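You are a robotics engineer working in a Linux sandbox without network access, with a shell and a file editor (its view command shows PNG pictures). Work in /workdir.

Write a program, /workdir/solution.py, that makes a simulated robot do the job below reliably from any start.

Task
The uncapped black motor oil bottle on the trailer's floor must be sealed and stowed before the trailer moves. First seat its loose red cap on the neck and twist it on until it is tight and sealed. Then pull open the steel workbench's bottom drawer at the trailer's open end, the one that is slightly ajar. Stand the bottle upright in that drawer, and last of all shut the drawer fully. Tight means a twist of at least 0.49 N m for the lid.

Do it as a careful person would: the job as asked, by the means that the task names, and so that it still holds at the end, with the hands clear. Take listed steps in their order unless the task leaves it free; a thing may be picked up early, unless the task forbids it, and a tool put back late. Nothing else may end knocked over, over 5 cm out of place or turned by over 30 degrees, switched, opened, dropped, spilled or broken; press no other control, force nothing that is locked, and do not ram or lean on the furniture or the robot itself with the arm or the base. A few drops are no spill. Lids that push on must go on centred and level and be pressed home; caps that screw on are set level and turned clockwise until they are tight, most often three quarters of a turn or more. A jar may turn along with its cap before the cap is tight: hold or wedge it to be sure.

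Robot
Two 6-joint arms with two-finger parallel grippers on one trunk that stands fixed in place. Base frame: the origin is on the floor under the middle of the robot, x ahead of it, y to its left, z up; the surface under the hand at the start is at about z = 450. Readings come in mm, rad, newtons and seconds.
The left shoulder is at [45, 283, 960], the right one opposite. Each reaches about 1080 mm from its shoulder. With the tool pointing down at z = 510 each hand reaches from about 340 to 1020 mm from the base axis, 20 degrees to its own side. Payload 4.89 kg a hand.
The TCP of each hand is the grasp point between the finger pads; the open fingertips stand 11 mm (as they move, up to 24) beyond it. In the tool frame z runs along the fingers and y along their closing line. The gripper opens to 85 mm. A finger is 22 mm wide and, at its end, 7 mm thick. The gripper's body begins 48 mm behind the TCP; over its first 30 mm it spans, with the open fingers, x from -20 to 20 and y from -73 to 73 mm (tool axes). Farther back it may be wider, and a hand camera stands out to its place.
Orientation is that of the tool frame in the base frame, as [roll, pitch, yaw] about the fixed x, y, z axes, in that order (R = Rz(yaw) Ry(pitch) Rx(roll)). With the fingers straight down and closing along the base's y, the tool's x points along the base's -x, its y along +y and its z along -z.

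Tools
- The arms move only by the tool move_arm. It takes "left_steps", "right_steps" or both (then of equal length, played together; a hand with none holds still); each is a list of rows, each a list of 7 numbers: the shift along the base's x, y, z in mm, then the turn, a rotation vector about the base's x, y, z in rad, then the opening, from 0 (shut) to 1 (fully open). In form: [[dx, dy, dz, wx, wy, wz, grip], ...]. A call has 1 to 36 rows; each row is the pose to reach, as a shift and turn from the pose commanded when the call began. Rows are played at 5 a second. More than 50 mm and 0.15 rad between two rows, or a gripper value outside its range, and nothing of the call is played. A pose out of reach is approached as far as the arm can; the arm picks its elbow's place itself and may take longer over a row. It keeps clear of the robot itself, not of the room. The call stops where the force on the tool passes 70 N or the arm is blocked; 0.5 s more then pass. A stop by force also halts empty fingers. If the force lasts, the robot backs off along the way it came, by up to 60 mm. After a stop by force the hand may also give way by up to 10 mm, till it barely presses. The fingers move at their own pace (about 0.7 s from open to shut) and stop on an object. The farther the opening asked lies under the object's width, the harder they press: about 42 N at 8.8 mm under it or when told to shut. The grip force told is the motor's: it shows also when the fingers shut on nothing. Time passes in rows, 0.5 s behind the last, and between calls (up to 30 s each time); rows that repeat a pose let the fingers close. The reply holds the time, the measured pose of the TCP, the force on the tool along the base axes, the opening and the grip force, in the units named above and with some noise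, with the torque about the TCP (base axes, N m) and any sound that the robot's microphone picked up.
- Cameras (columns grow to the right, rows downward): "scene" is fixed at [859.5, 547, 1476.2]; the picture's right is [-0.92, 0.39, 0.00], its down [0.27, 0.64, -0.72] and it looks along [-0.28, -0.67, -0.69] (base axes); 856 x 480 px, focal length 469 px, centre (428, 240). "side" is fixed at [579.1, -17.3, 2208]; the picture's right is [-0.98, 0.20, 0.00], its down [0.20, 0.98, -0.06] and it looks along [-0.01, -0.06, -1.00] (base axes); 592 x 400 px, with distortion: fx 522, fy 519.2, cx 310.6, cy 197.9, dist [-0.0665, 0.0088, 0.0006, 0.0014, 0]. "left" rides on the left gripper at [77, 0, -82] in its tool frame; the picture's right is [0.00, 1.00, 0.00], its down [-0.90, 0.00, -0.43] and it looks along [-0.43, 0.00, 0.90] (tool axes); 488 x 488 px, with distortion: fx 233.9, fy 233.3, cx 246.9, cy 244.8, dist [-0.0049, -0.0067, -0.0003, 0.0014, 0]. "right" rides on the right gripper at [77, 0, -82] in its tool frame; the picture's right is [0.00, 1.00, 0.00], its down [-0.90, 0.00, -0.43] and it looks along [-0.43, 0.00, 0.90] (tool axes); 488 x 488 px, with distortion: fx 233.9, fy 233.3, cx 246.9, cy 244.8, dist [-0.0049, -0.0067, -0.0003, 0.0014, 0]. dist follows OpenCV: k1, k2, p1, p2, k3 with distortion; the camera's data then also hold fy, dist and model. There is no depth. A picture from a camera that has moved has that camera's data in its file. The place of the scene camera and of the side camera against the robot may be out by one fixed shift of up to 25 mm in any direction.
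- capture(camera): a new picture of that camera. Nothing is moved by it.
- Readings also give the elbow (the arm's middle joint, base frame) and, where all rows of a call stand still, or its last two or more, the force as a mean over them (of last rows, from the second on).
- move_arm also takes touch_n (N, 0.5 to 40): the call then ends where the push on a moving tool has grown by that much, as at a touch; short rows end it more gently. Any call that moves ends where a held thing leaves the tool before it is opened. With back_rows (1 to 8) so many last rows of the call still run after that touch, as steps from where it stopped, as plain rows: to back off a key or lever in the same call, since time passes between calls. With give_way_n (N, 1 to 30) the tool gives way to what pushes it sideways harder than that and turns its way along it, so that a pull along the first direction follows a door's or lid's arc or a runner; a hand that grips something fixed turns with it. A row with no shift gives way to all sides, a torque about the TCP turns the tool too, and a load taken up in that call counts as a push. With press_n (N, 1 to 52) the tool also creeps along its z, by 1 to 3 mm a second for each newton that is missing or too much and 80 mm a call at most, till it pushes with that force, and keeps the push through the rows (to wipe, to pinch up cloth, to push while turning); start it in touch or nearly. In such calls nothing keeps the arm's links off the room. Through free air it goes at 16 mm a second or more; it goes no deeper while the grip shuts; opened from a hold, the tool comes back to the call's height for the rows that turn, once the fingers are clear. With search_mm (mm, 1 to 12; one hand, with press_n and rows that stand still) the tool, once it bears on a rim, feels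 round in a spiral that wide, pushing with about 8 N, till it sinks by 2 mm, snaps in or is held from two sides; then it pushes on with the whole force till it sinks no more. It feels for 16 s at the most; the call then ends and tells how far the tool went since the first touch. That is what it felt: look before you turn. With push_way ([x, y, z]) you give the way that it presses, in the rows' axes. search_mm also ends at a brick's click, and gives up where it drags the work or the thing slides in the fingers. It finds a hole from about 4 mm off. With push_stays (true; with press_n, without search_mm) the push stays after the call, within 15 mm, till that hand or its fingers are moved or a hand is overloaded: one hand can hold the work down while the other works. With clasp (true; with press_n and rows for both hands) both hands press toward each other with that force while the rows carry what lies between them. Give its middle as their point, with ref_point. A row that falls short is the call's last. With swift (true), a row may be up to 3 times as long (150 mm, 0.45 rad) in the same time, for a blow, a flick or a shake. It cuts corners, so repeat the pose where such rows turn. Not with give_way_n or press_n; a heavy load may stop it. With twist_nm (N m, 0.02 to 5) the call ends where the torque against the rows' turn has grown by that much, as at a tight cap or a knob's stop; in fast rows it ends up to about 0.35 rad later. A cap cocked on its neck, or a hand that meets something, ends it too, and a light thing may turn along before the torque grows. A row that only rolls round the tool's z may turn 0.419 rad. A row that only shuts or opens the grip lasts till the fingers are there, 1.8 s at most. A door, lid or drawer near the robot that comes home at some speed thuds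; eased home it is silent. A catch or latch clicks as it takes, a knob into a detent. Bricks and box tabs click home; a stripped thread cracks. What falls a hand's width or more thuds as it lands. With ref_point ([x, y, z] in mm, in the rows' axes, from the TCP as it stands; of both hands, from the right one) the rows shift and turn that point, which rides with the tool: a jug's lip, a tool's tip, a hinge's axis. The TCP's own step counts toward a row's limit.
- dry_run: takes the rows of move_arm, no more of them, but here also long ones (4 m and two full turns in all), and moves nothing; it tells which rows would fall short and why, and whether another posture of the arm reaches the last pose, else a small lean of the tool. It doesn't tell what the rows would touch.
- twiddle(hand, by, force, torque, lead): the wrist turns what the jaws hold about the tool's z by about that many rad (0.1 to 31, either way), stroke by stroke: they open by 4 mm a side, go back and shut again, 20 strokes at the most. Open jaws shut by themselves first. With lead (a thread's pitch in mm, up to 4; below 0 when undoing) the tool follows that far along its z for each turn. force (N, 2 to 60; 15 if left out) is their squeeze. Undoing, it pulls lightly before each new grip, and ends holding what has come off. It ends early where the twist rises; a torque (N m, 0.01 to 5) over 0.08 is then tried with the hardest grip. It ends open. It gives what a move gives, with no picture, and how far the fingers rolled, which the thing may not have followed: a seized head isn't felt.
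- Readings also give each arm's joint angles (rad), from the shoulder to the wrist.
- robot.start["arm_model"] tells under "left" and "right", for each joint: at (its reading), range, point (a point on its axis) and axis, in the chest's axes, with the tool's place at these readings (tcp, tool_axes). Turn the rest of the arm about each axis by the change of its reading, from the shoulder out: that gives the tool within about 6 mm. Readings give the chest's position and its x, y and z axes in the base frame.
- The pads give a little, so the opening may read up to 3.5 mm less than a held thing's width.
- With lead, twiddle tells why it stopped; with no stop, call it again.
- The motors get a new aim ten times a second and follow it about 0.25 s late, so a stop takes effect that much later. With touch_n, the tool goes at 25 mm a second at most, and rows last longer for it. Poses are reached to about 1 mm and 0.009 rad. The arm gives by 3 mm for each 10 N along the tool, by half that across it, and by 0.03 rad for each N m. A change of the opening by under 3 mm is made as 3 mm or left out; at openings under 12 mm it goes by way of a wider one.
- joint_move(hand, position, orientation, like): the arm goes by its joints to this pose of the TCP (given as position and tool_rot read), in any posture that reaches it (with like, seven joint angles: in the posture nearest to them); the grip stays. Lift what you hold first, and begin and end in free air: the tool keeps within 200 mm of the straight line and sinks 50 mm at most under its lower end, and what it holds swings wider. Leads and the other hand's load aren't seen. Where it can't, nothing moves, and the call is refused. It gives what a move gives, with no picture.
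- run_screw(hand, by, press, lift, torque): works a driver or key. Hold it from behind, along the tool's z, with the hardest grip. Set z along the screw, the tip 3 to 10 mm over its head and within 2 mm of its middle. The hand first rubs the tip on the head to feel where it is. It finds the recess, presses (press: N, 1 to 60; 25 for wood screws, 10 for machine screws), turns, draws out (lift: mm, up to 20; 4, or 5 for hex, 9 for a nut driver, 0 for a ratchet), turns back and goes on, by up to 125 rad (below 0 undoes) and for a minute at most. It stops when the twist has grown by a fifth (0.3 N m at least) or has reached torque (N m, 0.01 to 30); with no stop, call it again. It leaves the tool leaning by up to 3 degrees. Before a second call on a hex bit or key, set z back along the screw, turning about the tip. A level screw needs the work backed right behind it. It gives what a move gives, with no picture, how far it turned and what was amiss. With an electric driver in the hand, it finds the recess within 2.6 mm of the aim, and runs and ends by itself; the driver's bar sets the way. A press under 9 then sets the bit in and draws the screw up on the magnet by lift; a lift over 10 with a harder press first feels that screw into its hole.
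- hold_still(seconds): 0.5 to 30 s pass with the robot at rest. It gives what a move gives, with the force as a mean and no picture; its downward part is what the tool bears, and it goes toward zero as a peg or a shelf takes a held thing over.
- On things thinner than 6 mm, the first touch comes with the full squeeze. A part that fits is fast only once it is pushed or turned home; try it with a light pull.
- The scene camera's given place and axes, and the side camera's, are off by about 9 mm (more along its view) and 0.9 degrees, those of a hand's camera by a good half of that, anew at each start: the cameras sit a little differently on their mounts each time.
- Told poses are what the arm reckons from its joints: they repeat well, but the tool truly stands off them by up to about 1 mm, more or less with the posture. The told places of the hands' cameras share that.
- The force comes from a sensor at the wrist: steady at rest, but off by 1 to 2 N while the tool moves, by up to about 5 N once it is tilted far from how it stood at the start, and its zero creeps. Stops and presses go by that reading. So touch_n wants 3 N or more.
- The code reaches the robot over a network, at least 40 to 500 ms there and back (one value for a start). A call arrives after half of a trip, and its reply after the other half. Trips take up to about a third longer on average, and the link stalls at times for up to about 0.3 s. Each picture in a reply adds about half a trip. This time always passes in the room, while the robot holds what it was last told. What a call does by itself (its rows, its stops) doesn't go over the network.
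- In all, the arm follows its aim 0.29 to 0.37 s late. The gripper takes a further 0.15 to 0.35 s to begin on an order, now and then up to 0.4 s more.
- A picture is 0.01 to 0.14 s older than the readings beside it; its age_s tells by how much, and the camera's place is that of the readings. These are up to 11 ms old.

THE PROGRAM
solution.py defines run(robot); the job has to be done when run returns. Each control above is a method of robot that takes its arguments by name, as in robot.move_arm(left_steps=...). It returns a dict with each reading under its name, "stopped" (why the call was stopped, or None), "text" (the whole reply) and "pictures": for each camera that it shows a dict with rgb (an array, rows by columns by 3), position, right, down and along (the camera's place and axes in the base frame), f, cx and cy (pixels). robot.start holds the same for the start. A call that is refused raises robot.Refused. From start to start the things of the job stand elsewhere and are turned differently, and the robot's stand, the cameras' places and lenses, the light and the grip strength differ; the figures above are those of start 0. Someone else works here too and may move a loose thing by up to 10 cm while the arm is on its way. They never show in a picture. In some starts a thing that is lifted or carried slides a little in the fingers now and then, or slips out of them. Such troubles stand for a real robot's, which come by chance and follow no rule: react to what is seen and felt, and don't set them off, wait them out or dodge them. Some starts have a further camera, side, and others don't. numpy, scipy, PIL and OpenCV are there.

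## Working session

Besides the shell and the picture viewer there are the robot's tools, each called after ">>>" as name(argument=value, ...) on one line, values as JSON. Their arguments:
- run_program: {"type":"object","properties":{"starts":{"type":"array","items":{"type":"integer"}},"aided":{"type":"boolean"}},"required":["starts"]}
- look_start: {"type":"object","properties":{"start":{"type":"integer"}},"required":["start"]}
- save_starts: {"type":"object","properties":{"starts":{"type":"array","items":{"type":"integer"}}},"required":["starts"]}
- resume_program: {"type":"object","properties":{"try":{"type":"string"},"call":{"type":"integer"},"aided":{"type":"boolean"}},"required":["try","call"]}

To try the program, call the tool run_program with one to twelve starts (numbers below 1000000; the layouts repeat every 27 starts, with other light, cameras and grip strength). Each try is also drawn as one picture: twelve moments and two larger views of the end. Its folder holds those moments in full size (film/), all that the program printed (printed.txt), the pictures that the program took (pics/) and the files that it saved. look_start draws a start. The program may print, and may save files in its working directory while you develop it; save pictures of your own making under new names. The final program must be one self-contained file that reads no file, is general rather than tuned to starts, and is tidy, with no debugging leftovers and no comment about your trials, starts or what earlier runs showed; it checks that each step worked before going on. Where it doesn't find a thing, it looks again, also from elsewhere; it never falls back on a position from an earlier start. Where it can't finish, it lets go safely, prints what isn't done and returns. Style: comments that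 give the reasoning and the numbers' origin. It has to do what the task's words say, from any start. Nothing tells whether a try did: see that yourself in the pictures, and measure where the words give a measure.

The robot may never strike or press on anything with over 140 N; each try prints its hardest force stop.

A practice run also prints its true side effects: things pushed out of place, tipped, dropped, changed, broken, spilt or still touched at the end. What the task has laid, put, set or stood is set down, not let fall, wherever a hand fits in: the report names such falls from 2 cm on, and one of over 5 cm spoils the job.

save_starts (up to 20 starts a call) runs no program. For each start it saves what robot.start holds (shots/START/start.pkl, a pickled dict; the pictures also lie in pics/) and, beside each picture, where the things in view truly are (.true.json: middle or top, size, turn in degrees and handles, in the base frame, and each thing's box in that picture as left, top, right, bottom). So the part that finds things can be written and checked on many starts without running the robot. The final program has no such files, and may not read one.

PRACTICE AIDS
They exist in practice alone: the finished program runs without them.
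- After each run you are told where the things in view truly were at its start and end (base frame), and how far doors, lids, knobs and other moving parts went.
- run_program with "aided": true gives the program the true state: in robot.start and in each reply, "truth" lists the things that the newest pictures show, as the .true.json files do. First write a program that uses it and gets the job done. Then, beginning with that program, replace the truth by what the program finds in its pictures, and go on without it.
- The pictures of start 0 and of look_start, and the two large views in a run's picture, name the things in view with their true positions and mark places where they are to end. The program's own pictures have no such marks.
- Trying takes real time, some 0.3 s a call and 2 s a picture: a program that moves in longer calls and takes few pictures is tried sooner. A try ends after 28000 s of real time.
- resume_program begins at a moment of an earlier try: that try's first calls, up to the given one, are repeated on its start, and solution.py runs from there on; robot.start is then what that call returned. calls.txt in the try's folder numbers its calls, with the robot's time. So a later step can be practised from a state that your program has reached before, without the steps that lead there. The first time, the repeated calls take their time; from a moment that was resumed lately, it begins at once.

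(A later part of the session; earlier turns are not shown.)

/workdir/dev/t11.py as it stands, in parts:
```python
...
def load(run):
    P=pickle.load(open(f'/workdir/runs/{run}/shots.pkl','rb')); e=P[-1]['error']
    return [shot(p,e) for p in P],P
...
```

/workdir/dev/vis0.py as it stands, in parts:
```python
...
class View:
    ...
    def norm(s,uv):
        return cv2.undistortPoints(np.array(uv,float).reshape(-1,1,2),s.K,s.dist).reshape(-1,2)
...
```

>>> run_program(starts=[14,15,16,17,18,19,20,21,22,23,24,25], aided=true)

```text
start 14: the program ran to its end; ended at 343 s after 157 calls; force stops 0; side effects: none; picture: runs/017_start14/film.png
truly, at the start (base frame, mm): motor oil bottle middle [536.0, 83.0, 561.0], turned 135.0 degrees; steel workbench near bottom drawer middle [713.0, -532.0, 696.0], slid to 40.0 (shut 0.0, open 320.0); steel workbench near bottom drawer inside top [713.0, -595.0, 610.0], turned -180.0 degrees; tie-down strap middle [375.0, -479.0, 975.0]
truly, at the end (base frame, mm): steel workbench near bottom drawer middle [713.0, -572.0, 696.0], slid to 0.0 (shut 0.0, open 320.0); tie-down strap middle [375.0, -479.0, 975.0]
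truly, parts that move: steel workbench near bottom drawer slides from 0 (shut) to 320 (open) mm: 40 at the start, -0 to 319.8 on the way, 0 at the end; steel workbench near fourth drawer slides from 0 (shut) to 320 (open) mm: 0 at the start, 0 to 0 on the way, 0 at the end; steel workbench near third drawer slides from 0 (shut) to 320 (open) mm: 0 at the start, 0 to 0 on the way, 0 at the end; steel workbench near second drawer slides from 0 (shut) to 320 (open) mm: 0 at the start, 0 to 0 on the way, 0 at the end; steel workbench near top drawer slides from 0 (shut) to 320 (open) mm: 0 at the start, 0 to 0 on the way, 0 at the end
Cap tight: 0.71 N m after 4.4 rad.
Drawer open: 320 mm.
Drawer shut: flush within 1.1 mm.

start 15: the program ran to its end; ended at 300 s after 158 calls; force stops 0; side effects: none; picture: runs/017_start15/film.png
truly, at the start (base frame, mm): motor oil bottle middle [455.0, 82.0, 561.0], turned 64.0 degrees; steel workbench near bottom drawer middle [712.0, -532.0, 696.0], slid to 40.0 (shut 0.0, open 320.0); steel workbench near bottom drawer inside top [712.0, -595.0, 610.0], turned 180.0 degrees; tie-down strap middle [375.0, -479.0, 975.0]
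truly, at the end (base frame, mm): steel workbench near bottom drawer middle [712.0, -572.0, 696.0], slid to 0.0 (shut 0.0, open 320.0); tie-down strap middle [375.0, -479.0, 975.0]
truly, parts that move: steel workbench near bottom drawer slides from 0 (shut) to 320 (open) mm: 40 at the start, 0 to 319.8 on the way, 0 at the end; steel workbench near fourth drawer slides from 0 (shut) to 320 (open) mm: 0 at the start, 0 to 0 on the way, 0 at the end; steel workbench near third drawer slides from 0 (shut) to 320 (open) mm: 0 at the start, 0 to 0 on the way, 0 at the end; steel workbench near second drawer slides from 0 (shut) to 320 (open) mm: 0 at the start, 0 to 0 on the way, 0 at the end; steel workbench near top drawer slides from 0 (shut) to 320 (open) mm: 0 at the start, 0 to 0 on the way, 0 at the end
Cap tight: 0.71 N m after 4.4 rad.
Drawer open: 320 mm.
Drawer shut: flush within 0.7 mm.

start 16: the program ran to its end; ended at 307 s after 156 calls; force stops 0; side effects: none; picture: runs/017_start16/film.png
truly, at the start (base frame, mm): motor oil bottle middle [643.0, 290.0, 561.0], turned -120.0 degrees; steel workbench near bottom drawer middle [713.0, -532.0, 696.0], slid to 40.0 (shut 0.0, open 320.0); steel workbench near bottom drawer inside top [713.0, -595.0, 610.0], turned -180.0 degrees; tie-down strap middle [375.0, -479.0, 975.0]; plywood board middle [830.0, 592.0, 880.0], turned -80.0 degrees; bottle jack box middle [478.0, 628.0, 1105.0], turned -84.0 degrees; narrow locker lower door middle [749.0, 729.0, 935.0], turned to 0.0 degrees (shut 0.0, open 60.0)
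truly, at the end (base frame, mm): motor oil bottle middle [553.0, -625.0, 721.0], turned -135.0 degrees; steel workbench near bottom drawer middle [713.0, -572.0, 696.0], slid to 0.0 (shut 0.0, open 320.0); steel workbench near bottom drawer inside top [713.0, -635.0, 610.0], turned -180.0 degrees; tie-down strap middle [375.0, -479.0, 975.0]
truly, parts that move: steel workbench near bottom drawer slides from 0 (shut) to 320 (open) mm: 40 at the start, -0 to 319.8 on the way, 0 at the end; narrow locker lower door turns from 0 (shut) to 60 (open) degrees: 0 at the start, 0 to 0 on the way, 0 at the end; steel workbench near fourth drawer slides from 0 (shut) to 320 (open) mm: 0 at the start, 0 to 0 on the way, 0 at the end; steel workbench near third drawer slides from 0 (shut) to 320 (open) mm: 0 at the start, 0 to 0 on the way, 0 at the end; steel workbench near second drawer slides from 0 (shut) to 320 (open) mm: 0 at the start, 0 to 0 on the way, 0 at the end; steel workbench near top drawer slides from 0 (shut) to 320 (open) mm: 0 at the start, 0 to 0 on the way, 0 at the end
Cap tight: 0.71 N m after 4.3 rad.
Drawer open: 320 mm.
Drawer shut: flush within 1.0 mm.

start 17: the program ran to its end; ended at 291 s after 158 calls; force stops 0; side effects: none; picture: runs/017_start17/film.png
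truly, at the start (base frame, mm): motor oil bottle middle [615.0, 74.0, 561.0], turned -170.0 degrees; steel workbench near bottom drawer middle [713.0, -532.0, 696.0], slid to 40.0 (shut 0.0, open 320.0); tie-down strap middle [375.0, -479.0, 975.0]
truly, at the end (base frame, mm): steel workbench near bottom drawer middle [713.0, -572.0, 696.0], slid to 0.0 (shut 0.0, open 320.0); tie-down strap middle [375.0, -479.0, 975.0]
truly, parts that move: steel workbench near bottom drawer slides from 0 (shut) to 320 (open) mm: 40 at the start, 0 to 319.8 on the way, 0 at the end; steel workbench near fourth drawer slides from 0 (shut) to 320 (open) mm: 0 at the start, 0 to 0 on the way, 0 at the end; steel workbench near third drawer slides from 0 (shut) to 320 (open) mm: 0 at the start, 0 to 0 on the way, 0 at the end; steel workbench near second drawer slides from 0 (shut) to 320 (open) mm: 0 at the start, 0 to 0 on the way, 0 at the end; steel workbench near top drawer slides from 0 (shut) to 320 (open) mm: 0 at the start, 0 to 0 on the way, 0 at the end
Cap tight: 0.70 N m after 4.4 rad.
Drawer open: 319 mm.
Drawer shut: flush within 0.2 mm.

start 18: the program ran to its end; ended at 355 s after 159 calls; force stops 0; side effects: none; picture: runs/017_start18/film.png
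truly, at the start (base frame, mm): motor oil bottle middle [490.0, -3.0, 561.0], turned -134.0 degrees; steel workbench near bottom drawer middle [713.0, -532.0, 696.0], slid to 40.0 (shut 0.0, open 320.0); tie-down strap middle [375.0, -479.0, 975.0]; steel workbench near third drawer middle [713.0, -588.0, 1039.0], slid to 0.0 (shut 0.0, open 320.0); steel workbench near fourth drawer middle [713.0, -586.0, 1148.0], slid to 0.0 (shut 0.0, open 320.0); steel workbench near second drawer middle [713.0, -581.0, 907.0], slid to 0.0 (shut 0.0, open 320.0); power cord middle [296.0, -574.0, 716.0]
truly, at the end (base frame, mm): steel workbench near bottom drawer middle [713.0, -572.0, 696.0], slid to 0.0 (shut 0.0, open 320.0); tie-down strap middle [375.0, -479.0, 975.0]
truly, parts that move: steel workbench near bottom drawer slides from 0 (shut) to 320 (open) mm: 40 at the start, 0 to 319.8 on the way, 0 at the end; steel workbench near third drawer slides from 0 (shut) to 320 (open) mm: 0 at the start, 0 to 0 on the way, 0 at the end; steel workbench near fourth drawer slides from 0 (shut) to 320 (open) mm: 0 at the start, 0 to 0 on the way, 0 at the end; steel workbench near second drawer slides from 0 (shut) to 320 (open) mm: 0 at the start, 0 to 0 on the way, 0 at the end
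Cap tight: 0.69 N m after 4.4 rad.
Drawer open: 320 mm.
Drawer shut: flush within 1.0 mm.

start 19: the program ran to its end; ended at 292 s after 160 calls; force stops 0; side effects: none; picture: runs/017_start19/film.png
truly, at the start (base frame, mm): motor oil bottle middle [683.0, -29.0, 561.0], turned -17.0 degrees; steel workbench near bottom drawer middle [713.0, -532.0, 696.0], slid to 40.0 (shut 0.0, open 320.0); tie-down strap middle [375.0, -479.0, 975.0]
truly, at the end (base frame, mm): steel workbench near bottom drawer middle [713.0, -572.0, 696.0], slid to 0.0 (shut 0.0, open 320.0); tie-down strap middle [375.0, -479.0, 975.0]
truly, parts that move: steel workbench near bottom drawer slides from 0 (shut) to 320 (open) mm: 40 at the start, -0 to 319.8 on the way, 0 at the end; steel workbench near fourth drawer slides from 0 (shut) to 320 (open) mm: 0 at the start, 0 to 0 on the way, 0 at the end; steel workbench near third drawer slides from 0 (shut) to 320 (open) mm: 0 at the start, 0 to 0 on the way, 0 at the end; steel workbench near second drawer slides from 0 (shut) to 320 (open) mm: 0 at the start, 0 to 0 on the way, 0 at the end; steel workbench near top drawer slides from 0 (shut) to 320 (open) mm: 0 at the start, 0 to 0 on the way, 0 at the end
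Cap tight: 0.74 N m after 4.3 rad.
Drawer open: 320 mm.
Drawer shut: flush within 0.4 mm.

start 20: the program ran to its end; ended at 354 s after 156 calls; force stops 0; side effects: none; picture: runs/017_start20/film.png
truly, at the start (base frame, mm): motor oil bottle middle [381.0, -46.0, 561.0], turned 94.0 degrees; steel workbench near bottom drawer middle [713.0, -532.0, 696.0], slid to 40.0 (shut 0.0, open 320.0); steel workbench near bottom drawer inside top [713.0, -595.0, 610.0], turned -180.0 degrees; tie-down strap middle [375.0, -479.0, 975.0]
truly, at the end (base frame, mm): motor oil bottle middle [554.0, -625.0, 721.0], turned -136.0 degrees; steel workbench near bottom drawer middle [713.0, -572.0, 696.0], slid to 0.0 (shut 0.0, open 320.0); tie-down strap middle [375.0, -479.0, 975.0]
truly, parts that move: steel workbench near bottom drawer slides from 0 (shut) to 320 (open) mm: 40 at the start, -0 to 319.8 on the way, 0 at the end; steel workbench near fourth drawer slides from 0 (shut) to 320 (open) mm: 0 at the start, 0 to 0 on the way, 0 at the end; steel workbench near third drawer slides from 0 (shut) to 320 (open) mm: 0 at the start, 0 to 0 on the way, 0 at the end; steel workbench near second drawer slides from 0 (shut) to 320 (open) mm: 0 at the start, 0 to 0 on the way, 0 at the end; steel workbench near top drawer slides from 0 (shut) to 320 (open) mm: 0 at the start, 0 to 0 on the way, 0 at the end
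Cap tight: 0.70 N m after 4.4 rad.
Drawer open: 319 mm.
Drawer shut: flush within 1.0 mm.

start 21: the program ran to its end; ended at 302 s after 158 calls; force stops 0; side effects: none; picture: runs/017_start21/film.png
truly, at the start (base frame, mm): motor oil bottle middle [570.0, -43.0, 561.0], turned 145.0 degrees; steel workbench near bottom drawer middle [713.0, -532.0, 696.0], slid to 40.0 (shut 0.0, open 320.0); steel workbench near bottom drawer inside top [713.0, -595.0, 610.0], turned -180.0 degrees; tie-down strap middle [375.0, -479.0, 975.0]
truly, at the end (base frame, mm): motor oil bottle middle [553.0, -624.0, 721.0], turned -135.0 degrees; steel workbench near bottom drawer middle [713.0, -572.0, 696.0], slid to 0.0 (shut 0.0, open 320.0); tie-down strap middle [375.0, -479.0, 975.0]
truly, parts that move: steel workbench near bottom drawer slides from 0 (shut) to 320 (open) mm: 40 at the start, -0 to 319.8 on the way, 0 at the end; steel workbench near fourth drawer slides from 0 (shut) to 320 (open) mm: 0 at the start, 0 to 0 on the way, 0 at the end; steel workbench near third drawer slides from 0 (shut) to 320 (open) mm: 0 at the start, 0 to 0 on the way, 0 at the end; steel workbench near second drawer slides from 0 (shut) to 320 (open) mm: 0 at the start, 0 to 0 on the way, 0 at the end; steel workbench near top drawer slides from 0 (shut) to 320 (open) mm: 0 at the start, 0 to 0 on the way, 0 at the end
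Cap tight: 0.77 N m after 4.4 rad.
Drawer open: 319 mm.
Drawer shut: flush within 1.1 mm.

start 22: the program ran to its end; ended at 333 s after 163 calls; force stops 0; side effects: none; picture: runs/017_start22/film.png
truly, at the start (base frame, mm): motor oil bottle middle [468.0, -73.0, 561.0], turned 80.0 degrees; steel workbench near bottom drawer middle [713.0, -532.0, 696.0], slid to 40.0 (shut 0.0, open 320.0); steel workbench near bottom drawer inside top [713.0, -595.0, 610.0], turned -180.0 degrees; tie-down strap middle [375.0, -479.0, 975.0]
truly, at the end (base frame, mm): steel workbench near bottom drawer middle [713.0, -572.0, 696.0], slid to 0.0 (shut 0.0, open 320.0); tie-down strap middle [375.0, -479.0, 975.0]
truly, parts that move: steel workbench near bottom drawer slides from 0 (shut) to 320 (open) mm: 40 at the start, 0 to 319.8 on the way, 0 at the end; steel workbench near fourth drawer slides from 0 (shut) to 320 (open) mm: 0 at the start, 0 to 0 on the way, 0 at the end; steel workbench near third drawer slides from 0 (shut) to 320 (open) mm: 0 at the start, 0 to 0 on the way, 0 at the end; steel workbench near second drawer slides from 0 (shut) to 320 (open) mm: 0 at the start, 0 to 0 on the way, 0 at the end; steel workbench near top drawer slides from 0 (shut) to 320 (open) mm: 0 at the start, 0 to 0 on the way, 0 at the end
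Cap tight: 0.78 N m after 4.3 rad.
Drawer open: 319 mm.
Drawer shut: flush within 1.4 mm.

start 23: the program ran to its end; ended at 296 s after 154 calls; force stops 0; side effects: none; picture: runs/017_start23/film.png
truly, at the start (base frame, mm): motor oil bottle middle [661.0, 26.0, 561.0], turned -103.0 degrees; steel workbench near bottom drawer middle [713.0, -532.0, 696.0], slid to 40.0 (shut 0.0, open 320.0); tie-down strap middle [375.0, -479.0, 975.0]
truly, at the end (base frame, mm): motor oil bottle middle [553.0, -533.0, 721.0], turned -135.0 degrees; steel workbench near bottom drawer middle [713.0, -572.0, 696.0], slid to 0.0 (shut 0.0, open 320.0); tie-down strap middle [375.0, -479.0, 975.0]
truly, parts that move: steel workbench near bottom drawer slides from 0 (shut) to 320 (open) mm: 40 at the start, 0 to 319.8 on the way, 0 at the end; steel workbench near fourth drawer slides from 0 (shut) to 320 (open) mm: 0 at the start, 0 to 0 on the way, 0 at the end; steel workbench near third drawer slides from 0 (shut) to 320 (open) mm: 0 at the start, 0 to 0 on the way, 0 at the end; steel workbench near second drawer slides from 0 (shut) to 320 (open) mm: 0 at the start, 0 to 0 on the way, 0 at the end; steel workbench near top drawer slides from 0 (shut) to 320 (open) mm: 0 at the start, 0 to 0 on the way, 0 at the end
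Cap tight: 0.70 N m after 4.4 rad.
Drawer open: 320 mm.
Drawer shut: flush within 0.0 mm.

start 24: the program ran to its end; ended at 321 s after 164 calls; force stops 0; side effects: none; picture: runs/017_start24/film.png
truly, at the start (base frame, mm): motor oil bottle middle [515.0, 125.0, 561.0], turned -83.0 degrees; steel workbench near bottom drawer middle [713.0, -532.0, 696.0], slid to 40.0 (shut 0.0, open 320.0); steel workbench near bottom drawer inside top [713.0, -595.0, 610.0], turned -180.0 degrees; tie-down strap middle [375.0, -479.0, 975.0]
truly, at the end (base frame, mm): steel workbench near bottom drawer middle [713.0, -572.0, 696.0], slid to 0.0 (shut 0.0, open 320.0); tie-down strap middle [375.0, -479.0, 975.0]
truly, parts that move: steel workbench near bottom drawer slides from 0 (shut) to 320 (open) mm: 40 at the start, -0 to 319.8 on the way, 0 at the end; steel workbench near fourth drawer slides from 0 (shut) to 320 (open) mm: 0 at the start, 0 to 0 on the way, 0 at the end; steel workbench near third drawer slides from 0 (shut) to 320 (open) mm: 0 at the start, 0 to 0 on the way, 0 at the end; steel workbench near second drawer slides from 0 (shut) to 320 (open) mm: 0 at the start, 0 to 0 on the way, 0 at the end; steel workbench near top drawer slides from 0 (shut) to 320 (open) mm: 0 at the start, 0 to 0 on the way, 0 at the end
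Cap tight: 0.77 N m after 4.3 rad.
Drawer open: 320 mm.
Drawer shut: flush within 0.9 mm.

start 25: the program ran to its end; ended at 357 s after 159 calls; force stops 0; side effects: none; picture: runs/017_start25/film.png
truly, at the start (base frame, mm): motor oil bottle middle [650.0, 190.0, 561.0], turned 56.0 degrees; steel workbench near bottom drawer middle [713.0, -532.0, 696.0], slid to 40.0 (shut 0.0, open 320.0); tie-down strap middle [375.0, -479.0, 975.0]
truly, at the end (base frame, mm): motor oil bottle middle [562.0, -612.0, 721.0], turned 45.0 degrees; steel workbench near bottom drawer middle [713.0, -572.0, 696.0], slid to 0.0 (shut 0.0, open 320.0); tie-down strap middle [375.0, -479.0, 975.0]
truly, parts that move: steel workbench near bottom drawer slides from 0 (shut) to 320 (open) mm: 40 at the start, 0 to 319.8 on the way, 0 at the end; steel workbench near fourth drawer slides from 0 (shut) to 320 (open) mm: 0 at the start, 0 to 0 on the way, 0 at the end; steel workbench near third drawer slides from 0 (shut) to 320 (open) mm: 0 at the start, 0 to 0 on the way, 0 at the end; steel workbench near second drawer slides from 0 (shut) to 320 (open) mm: 0 at the start, 0 to 0 on the way, 0 at the end; steel workbench near top drawer slides from 0 (shut) to 320 (open) mm: 0 at the start, 0 to 0 on the way, 0 at the end
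Cap tight: 0.72 N m after 4.4 rad.
Drawer open: 319 mm.
Drawer shut: flush within 1.0 mm.
```

```bash
cd /workdir/dev; cat > st2.py <<'E'
# true position of the held thing relative to the TCP at each shot: shows slides, and moves of resting things
import sys,glob,pickle,numpy as np,re
for d in sorted(glob.glob(f'/workdir/runs/{sys.argv[1]}_start*'),key=lambda s:int(s.split('start')[1])):
    P=pickle.load(open(d+'/shots.pkl','rb')); out=[]; first={}
    for i,p in enumerate(P):
        T={t['name']:t for t in p['truth'] or []}
        for n in ('lid','motor oil bottle'):
            if n in T and i<6:
                c=np.array(T[n]['centre']); first.setdefault(n,c)
                if np.linalg.norm(c-first[n])>3: out.append(f'MOVED {n} {i} {c}')
        if 'lid' in T and 35<p['left_opening']<43 and p['left_pose'][1][2,2]<-.8:
            rel=(np.array(T['lid']['centre'])-p['left_pose'][0])@p['left_pose'][1]
            out.append(f"({rel[0]:.0f},{rel[2]:.0f}{',t%d'%T['lid']['tilt'] if T['lid']['tilt']>1 else ''})")
    b=[t['centre'][:2] for t in P[6]['truth'] if t['name']=='motor oil bottle']
    print(d.split('/')[-1],' '.join(out),b)
E
python3 st2.py 015; python3 st2.py 016; python3 st2.py 017; grep -l "leaves\|left the\|thud" ../runs/01[5-7]*/log.txt
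```

```text
015_start0 (-0,18) (-0,16) (0,16) (-1,11) (-1,11) (-1,11) (-0,11) [[589.0, 73.0]]
015_start1 (-1,17) (0,21,t2) (0,20) (-2,10) (-2,10) (-2,9) (-2,10) [[590.0, 74.0]]
016_start2 (-0,18) (-0,17) (-0,18) (-1,10) (-1,9) (-1,9) (-2,9) [[590.0, 73.0]]
016_start3 (0,18) (0,18) (-0,18) (-1,11) (-1,10) (-0,10) (-1,10) [[591.0, 77.0]]
016_start4 (-0,18) (-1,18) (-1,18) (-1,10) (0,9) (1,9) (-1,10) [[589.0, 74.0]]
016_start5 (-0,18) (-1,18) (0,18) (-1,11) (-1,11) (-1,10) (-1,11) [[590.0, 75.0]]
016_start6 (-0,18) (-0,18) (-1,17) (-1,10) (-0,9) (-1,9) (-0,9) [[587.0, 75.0]]
016_start7 (-1,18) (-1,18) (-1,18) (-0,10) (-0,11) (-0,10) (-0,11) [[590.0, 76.0]]
016_start8 (-1,18) (-1,18) (-1,18) (-2,10) (-2,10) (-2,11) (-2,10) [[588.0, 73.0]]
016_start9 (-1,17) (-1,18) (0,17) (-1,10) (-0,11) (-1,11) (-0,10) [[590.0, 74.0]]
016_start10 (-1,18) (-1,18) (-0,18) (-2,10) (-1,10) (-1,10) (-2,10) [[591.0, 77.0]]
016_start11 (0,18) (-0,18) (0,17) (-1,10) (-2,10) (-1,10) (-1,9) [[590.0, 75.0]]
016_start12 (1,17) (0,18) (1,17) (0,11) (0,11) (0,11) (-0,11) [[589.0, 74.0]]
016_start13 (0,18) (-0,18) (-0,18) (-0,10) (-1,10) (-1,10) (-0,10) [[598.0, 67.0]]
017_start14 (-0,18) (0,18) (1,18) (-0,10) (-0,10) (-1,10) (-0,10) [[589.0, 74.0]]
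017_start15 (0,19) (0,19) (-0,18) (-0,10) (0,10) (-0,10) (-1,10) [[588.0, 72.0]]
017_start16 (-1,18) (-0,18) (-0,19) (-1,10) (-1,10) (-1,11) (-0,11) [[590.0, 74.0]]
017_start17 (-0,18) (0,15) (-1,16) (-0,10) (0,11) (0,10) (-1,11) [[589.0, 76.0]]
017_start18 (-1,19) (-1,14) (-1,13) (-1,10) (-1,10) (-1,10) (-1,10) [[589.0, 75.0]]
017_start19 (-0,18) (-0,18) (-1,18) (0,17) (-1,10) (-1,11) (-1,11) (-1,11) [[590.0, 75.0]]
017_start20 (-0,18) (-1,18) (-0,17) (-0,10) (-0,10) (-1,10) (-0,11) [[591.0, 75.0]]
017_start21 (-0,18) (-0,12) (-1,12) (-1,10) (-1,10) (-1,10) (-1,10) [[589.0, 72.0]]
017_start22 (-1,19) (-0,11) (-1,11) (-1,10) (-1,10) (-2,11) (-2,11) [[590.0, 75.0]]
017_start23 (-1,19) (-0,18) (-0,18) (-2,10) (-2,10) (-2,10) (-1,10) [[589.0, 73.0]]
017_start24 (0,19) (1,14) (1,14) (0,15) (-1,10) (-1,10) (-1,10) (-1,11) [[583.0, 81.0]]
017_start25 (1,19) (1,19) (1,18) (-1,10) (0,10) (-0,10) (-0,9) [[590.0, 74.0]]
```

```bash
cd /workdir/dev; for s in 19 24; do grep -A14 "# neck" ../runs/017_start$s/log.txt | grep "#" | cut -c1-250; grep "seat_cap\|# s\|# in\|# cap\|# tw\|# tur" ../runs/017_start$s/log.txt | cut -c1-330; python3 - <<E
import pickle
P=pickle.load(open('../runs/017_start$s/shots.pkl','rb'))
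for i in range(5,19): print(i,[(t['name'][:5],t['centre'],t['tilt']) for t in P[i]['truth'] if t['name'] in('lid','motor oil bottle')],P[i]['left_pose'][0])
E
done; python3 - <<'E'
import pickle,glob,json,numpy as np
for d in sorted(glob.glob('/workdir/runs/01[5-7]_start*')):
    s=d.split('start')[1]; T=[t for f in glob.glob(f'/workdir/shots/{s}/pics/*.true.json') for t in (lambda j: j if isinstance(j,list) else j.get('things',[]))(json.load(open(f))) if t['name']=='motor oil bottle']
    P=pickle.load(open(d+'/shots.pkl','rb')); b=[t['centre'] for p in P[:6] for t in p['truth'] if t['name']=='motor oil bottle']
    if T and np.abs(np.array(b)-T[0]['centre']).max()>2: print(d,T[0]['centre'],b)
print('checked',len(T))
E
```

```text
   # neck [589.13  76.39 450.     0.81] 0.5738636363636364 [(array([588.86,  74.49, 450.  ,   0.81]), 0.5977011494252874), (array([589.16,  76.47, 450.  ,   0.81]), 0.75)] before [589.48  74.65 450.     0.8 ] hidden none (array([589.17,  76.28, 450. 
   # cap [500.54 249.48 450.     0.  ] [499.13 249.53 450.     0.  ] (array([499.41, 249.42, 450.25,   0.  ]), 0.6455696202531646)
   # cap [500.54 249.48 450.     0.  ] [499.13 249.53 450.     0.  ] (array([499.41, 249.42, 450.25,   0.  ]), 0.6455696202531646)
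   # in hand [ 0.49  0.45 27.87] 0.9838709677419355
52 t=90.5 cap_bottle>seat_cap>carry>move left n=7 {} p=[498.4, 249.1, 727.8] F=[0.4, -1.2, -0.5] T=[0.17, 0.06, -0.02] o=39.2 q6=1.655  
53 t=92.2 cap_bottle>seat_cap>carry>move left n=5 {} p=[589.6, 76.2, 727.2] F=[1.3, -1.1, 0.0] T=[0.17, 0.19, -0.02] o=39.2 q6=2.456  
   # in hand [ 1.42  1.71 26.82] 0.85
   # slid 0.9 -1.0
55 t=93.2 cap_bottle>seat_cap>carry>move left n=1 {} p=[588.2, 77.3, 709.5] F=[0.6, -1.3, 0.2] T=[0.2, 0.09, 0.0] o=39.2 q6=2.454  
56 t=94.1 cap_bottle>seat_cap>settle>move left n=1 {} p=[589.5, 76.3, 709.1] F=[0.4, -0.9, -0.4] T=[0.14, 0.07, 0.0] o=39.2 q6=2.454  
57 t=95.0 cap_bottle>seat_cap>settle>move left n=1 {} p=[589.5, 76.3, 709.2] F=[0.3, -0.7, -0.5] T=[0.11, 0.05, -0.01] o=39.2 q6=2.454  
58 t=95.8 cap_bottle>seat_cap>settle>move left n=1 {} p=[588.6, 77.0, 709.2] F=[0.8, -0.9, -0.5] T=[0.14, 0.13, -0.01] o=39.2 q6=2.463  
59 t=96.7 cap_bottle>seat_cap>settle>move left n=1 {} p=[589.7, 76.6, 708.1] F=[0.4, -0.6, 0.2] T=[0.09, 0.06, 0.01] o=39.2 q6=2.457  
60 t=98.8 cap_bottle>seat_cap>feel left n=23 {'touch_n': 5} p=[589.5, 76.2, 702.0] F=[1.0, -0.5, 0.4] T=[0.08, 0.16, 0.0] o=39.2 q6=2.457 stopped in row 8 (left hand): the force on the tool changed by as much as was asked; the commanded pose now lies on the row's line, as far along as the tool got 
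   # in hand [ 0.61  0.36 27.91] 0.7741935483870968
   # slid 0.1 0.0
   # seat True 0.036468767543851754 [589.5  76.2 702. ] [ 1.  -0.5  0.4]
62 t=103.3 cap_bottle>seat_cap left n=4 {'press_n': 10, 'search_mm': 5} p=[590.1, 75.0, 686.5] F=[0.9, -1.4, 0.5] T=[0.14, 0.05, -0.01] o=39.2 q6=2.457 stopped in row 4 (left hand): it sank and bears again, or is held from two sides; the commanded pose is now the measured one 
   # in hand [ 1.4   0.35 27.1 ] 0.8852459016393442
   # slid 0.9 -0.8
   # search 14.731930510002258 [590.1  75.  686.5] [ 0.9 -1.4  0.5] stopped in row 4 (left hand): it sank and bears again, or is held from two sides; the commanded pose is now the measured one
   # turned 2.8011888998696737 [590.1  75.1 682.2] [ 1.5 -3.7  6.5] [-0.03  0.34  0.04] None
   # turned 4.349180307160351 [589.2  74.8 681. ] [ 0.7 -1.1  0.1] [ 0.11  0.13 -0.35] stopped in row 13 (left hand): the torque grew by the amount asked; the commanded pose is now the measured one
   # twists [0.   0.34 0.42 0.54 0.63 0.74] -3.0 4.349180307160351
   # inside 458.1279357671033 -126.4162801619778 611.5457237161444 -399.3699685385811
5 [('motor', [683.0, -29.0, 561.0], 0), ('lid', [500.0, 250.0, 461.0], 0)] [682.3 -28.4 728.2]
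6 [('motor', [590.0, 75.0, 561.0], 0), ('lid', [500.0, 250.0, 461.0], 0)] [590.   75.2 728. ]
7 [('motor', [589.0, 76.0, 561.0], 0), ('lid', [500.0, 250.0, 461.0], 0)] [590.   74.7 728.1]
8 [('motor', [589.0, 76.0, 561.0], 0), ('lid', [500.0, 250.0, 461.0], 0)] [589.2  74.7 728.2]
9 [('motor', [589.0, 75.0, 561.0], 0), ('lid', [500.0, 250.0, 461.0], 0)] [499.4 250.  727.8]
10 [('motor', [589.0, 75.0, 561.0], 0), ('lid', [500.0, 250.0, 461.0], 0)] [500.4 250.6 520.4]
11 [('motor', [589.0, 75.0, 561.0], 0), ('lid', [500.0, 250.0, 461.0], 0)] [500.1 250.3 520.7]
12 [('motor', [589.0, 75.0, 561.0], 0), ('lid', [499.0, 250.0, 461.0], 0)] [498.7 249.5 479. ]
13 [('motor', [589.0, 76.0, 562.0], 0), ('lid', [589.0, 76.0, 709.0], 0)] [589.6  76.2 727.2]
14 [('motor', [589.0, 75.0, 562.0], 0), ('lid', [589.0, 77.0, 684.0], 0)] [589.5  76.2 702. ]
15 [('motor', [590.0, 75.0, 562.0], 0), ('lid', [590.0, 75.0, 669.0], 0)] [590.1  75.  686.5]
16 [('motor', [590.0, 76.0, 561.0], 0)] [ 600.  -170.3 1129.4]
17 [('motor', [590.0, 76.0, 561.0], 0)] [ 600.  -170.  1049.9]
18 [('motor', [590.0, 76.0, 561.0], 0), ('lid', [590.0, 76.0, 666.0], 0)] [ 599.7 -169.7  970.3]
   # neck [582.35  82.24 450.     0.78] 0.7228915662650602 [(array([581.79,  81.41, 450.  ,   0.78]), 0.6024096385542169), (array([582.52,  82.34, 450.  ,   0.78]), 0.8795180722891566)] before [583.11  81.54 450.     0.78] hidden none (array([582.37,
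   # cap [500.63 249.8  450.     0.  ] [499.41 250.36 450.     0.  ] (array([499.83, 250.01, 450.78,   0.  ]), 0.7123287671232876)
   # cap [500.63 249.8  450.     0.  ] [499.41 250.36 450.     0.  ] (array([499.83, 250.01, 450.78,   0.  ]), 0.7123287671232876)
   # in hand [ 0.36  0.32 28.66] 1.0
55 t=102.6 cap_bottle>seat_cap>carry>move left n=7 {} p=[499.4, 250.3, 727.7] F=[0.1, 0.0, -0.3] T=[-0.02, 0.0, -0.01] o=39.2 q6=1.651  
56 t=104.5 cap_bottle>seat_cap>carry>move left n=5 {} p=[582.6, 82.0, 728.1] F=[0.0, 0.2, -0.1] T=[-0.01, 0.01, 0.01] o=39.2 q6=2.449  
   # in hand [ 2.4  -1.03 23.81] 0.825
   # slid 2.0 -4.9
58 t=105.8 cap_bottle>seat_cap>carry>move left n=1 {} p=[581.9, 84.1, 705.0] F=[0.0, 0.1, -0.2] T=[0.0, -0.02, 0.02] o=39.2 q6=2.447  
59 t=106.8 cap_bottle>seat_cap>settle>move left n=1 {} p=[581.4, 84.3, 705.4] F=[0.4, -0.1, 0.2] T=[0.02, 0.06, 0.01] o=39.2 q6=2.452  
60 t=109.1 cap_bottle>seat_cap>feel left n=24 {'touch_n': 5} p=[581.3, 84.3, 697.8] F=[0.4, 0.2, 0.0] T=[-0.02, 0.05, 0.01] o=39.2 q6=2.452 stopped in row 8 (left hand): the force on the tool changed by as much as was asked; the commanded pose now lies on the row's line, as far along as the tool got 
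   # in hand [ 0.77  0.17 24.4 ] 0.7105263157894737
   # slid 0.4 -4.3
   # seat True -0.055338125641696934 [581.3  84.3 697.8] [0.4 0.2 0. ]
62 t=114.9 cap_bottle>seat_cap left n=4 {'press_n': 10, 'search_mm': 5} p=[581.8, 82.1, 682.5] F=[0.1, 0.2, 0.9] T=[0.0, 0.0, 0.0] o=39.2 q6=2.452 stopped in row 4 (left hand): it sank and bears again, or is held from two sides; the commanded pose is now the measured one 
   # in hand [ 1.45 -0.17 23.59] 0.8648648648648649
   # slid 1.1 -5.1
   # search 14.428751388220462 [581.8  82.1 682.5] [0.1 0.2 0.9] stopped in row 4 (left hand): it sank and bears again, or is held from two sides; the commanded pose is now the measured one
   # turned 2.7941821218674865 [582.5  81.9 681.7] [-0.7 -2.2  5.9] [0.03 0.15 0.05] None
   # turned 4.339185714526138 [582.2  82.1 680.9] [-0.4 -0.5 -0.1] [ 0.03  0.07 -0.37] stopped in row 13 (left hand): the torque grew by the amount asked; the commanded pose is now the measured one
   # twists [0.   0.31 0.43 0.46 0.61 0.68 0.77] -3.099999999999909 4.339185714526138
   # inside 458.1817642862894 -126.97914058268053 610.9176411594157 -399.4378409858547
5 [('motor', [515.0, 125.0, 561.0], 0), ('lid', [500.0, 250.0, 461.0], 0)] [515.  125.5 727.8]
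6 [('motor', [583.0, 81.0, 562.0], 0), ('lid', [500.0, 250.0, 461.0], 0)] [590.3  75.3 727.5]
7 [('motor', [583.0, 81.0, 562.0], 0), ('lid', [500.0, 250.0, 461.0], 0)] [582.6  81.4 727.8]
8 [('motor', [582.0, 82.0, 561.0], 0), ('lid', [500.0, 250.0, 461.0], 0)] [582.9  81.3 728.3]
9 [('motor', [582.0, 82.0, 561.0], 0), ('lid', [500.0, 250.0, 461.0], 0)] [583.3  82.1 727.9]
10 [('motor', [582.0, 82.0, 562.0], 0), ('lid', [500.0, 250.0, 461.0], 0)] [498.2 251.  728.7]
11 [('motor', [582.0, 82.0, 561.0], 0), ('lid', [500.0, 250.0, 461.0], 0)] [499.7 250.9 519.2]
12 [('motor', [582.0, 82.0, 561.0], 0), ('lid', [500.0, 250.0, 461.0], 0)] [499.6 250.8 519.6]
13 [('motor', [582.0, 82.0, 561.0], 0), ('lid', [500.0, 250.0, 461.0], 0)] [499.9 250.3 479.6]
14 [('motor', [582.0, 82.0, 561.0], 0), ('lid', [584.0, 82.0, 714.0], 0)] [582.6  82.  728.1]
15 [('motor', [582.0, 82.0, 561.0], 0), ('lid', [582.0, 84.0, 684.0], 0)] [581.3  84.3 697.8]
16 [('motor', [582.0, 82.0, 562.0], 0), ('lid', [582.0, 82.0, 668.0], 0)] [581.8  82.1 682.5]
17 [('motor', [582.0, 82.0, 561.0], 0)] [ 599.9 -170.  1129.3]
18 [('motor', [582.0, 82.0, 561.0], 0)] [ 600.2 -169.8 1050.2]
checked 4
```

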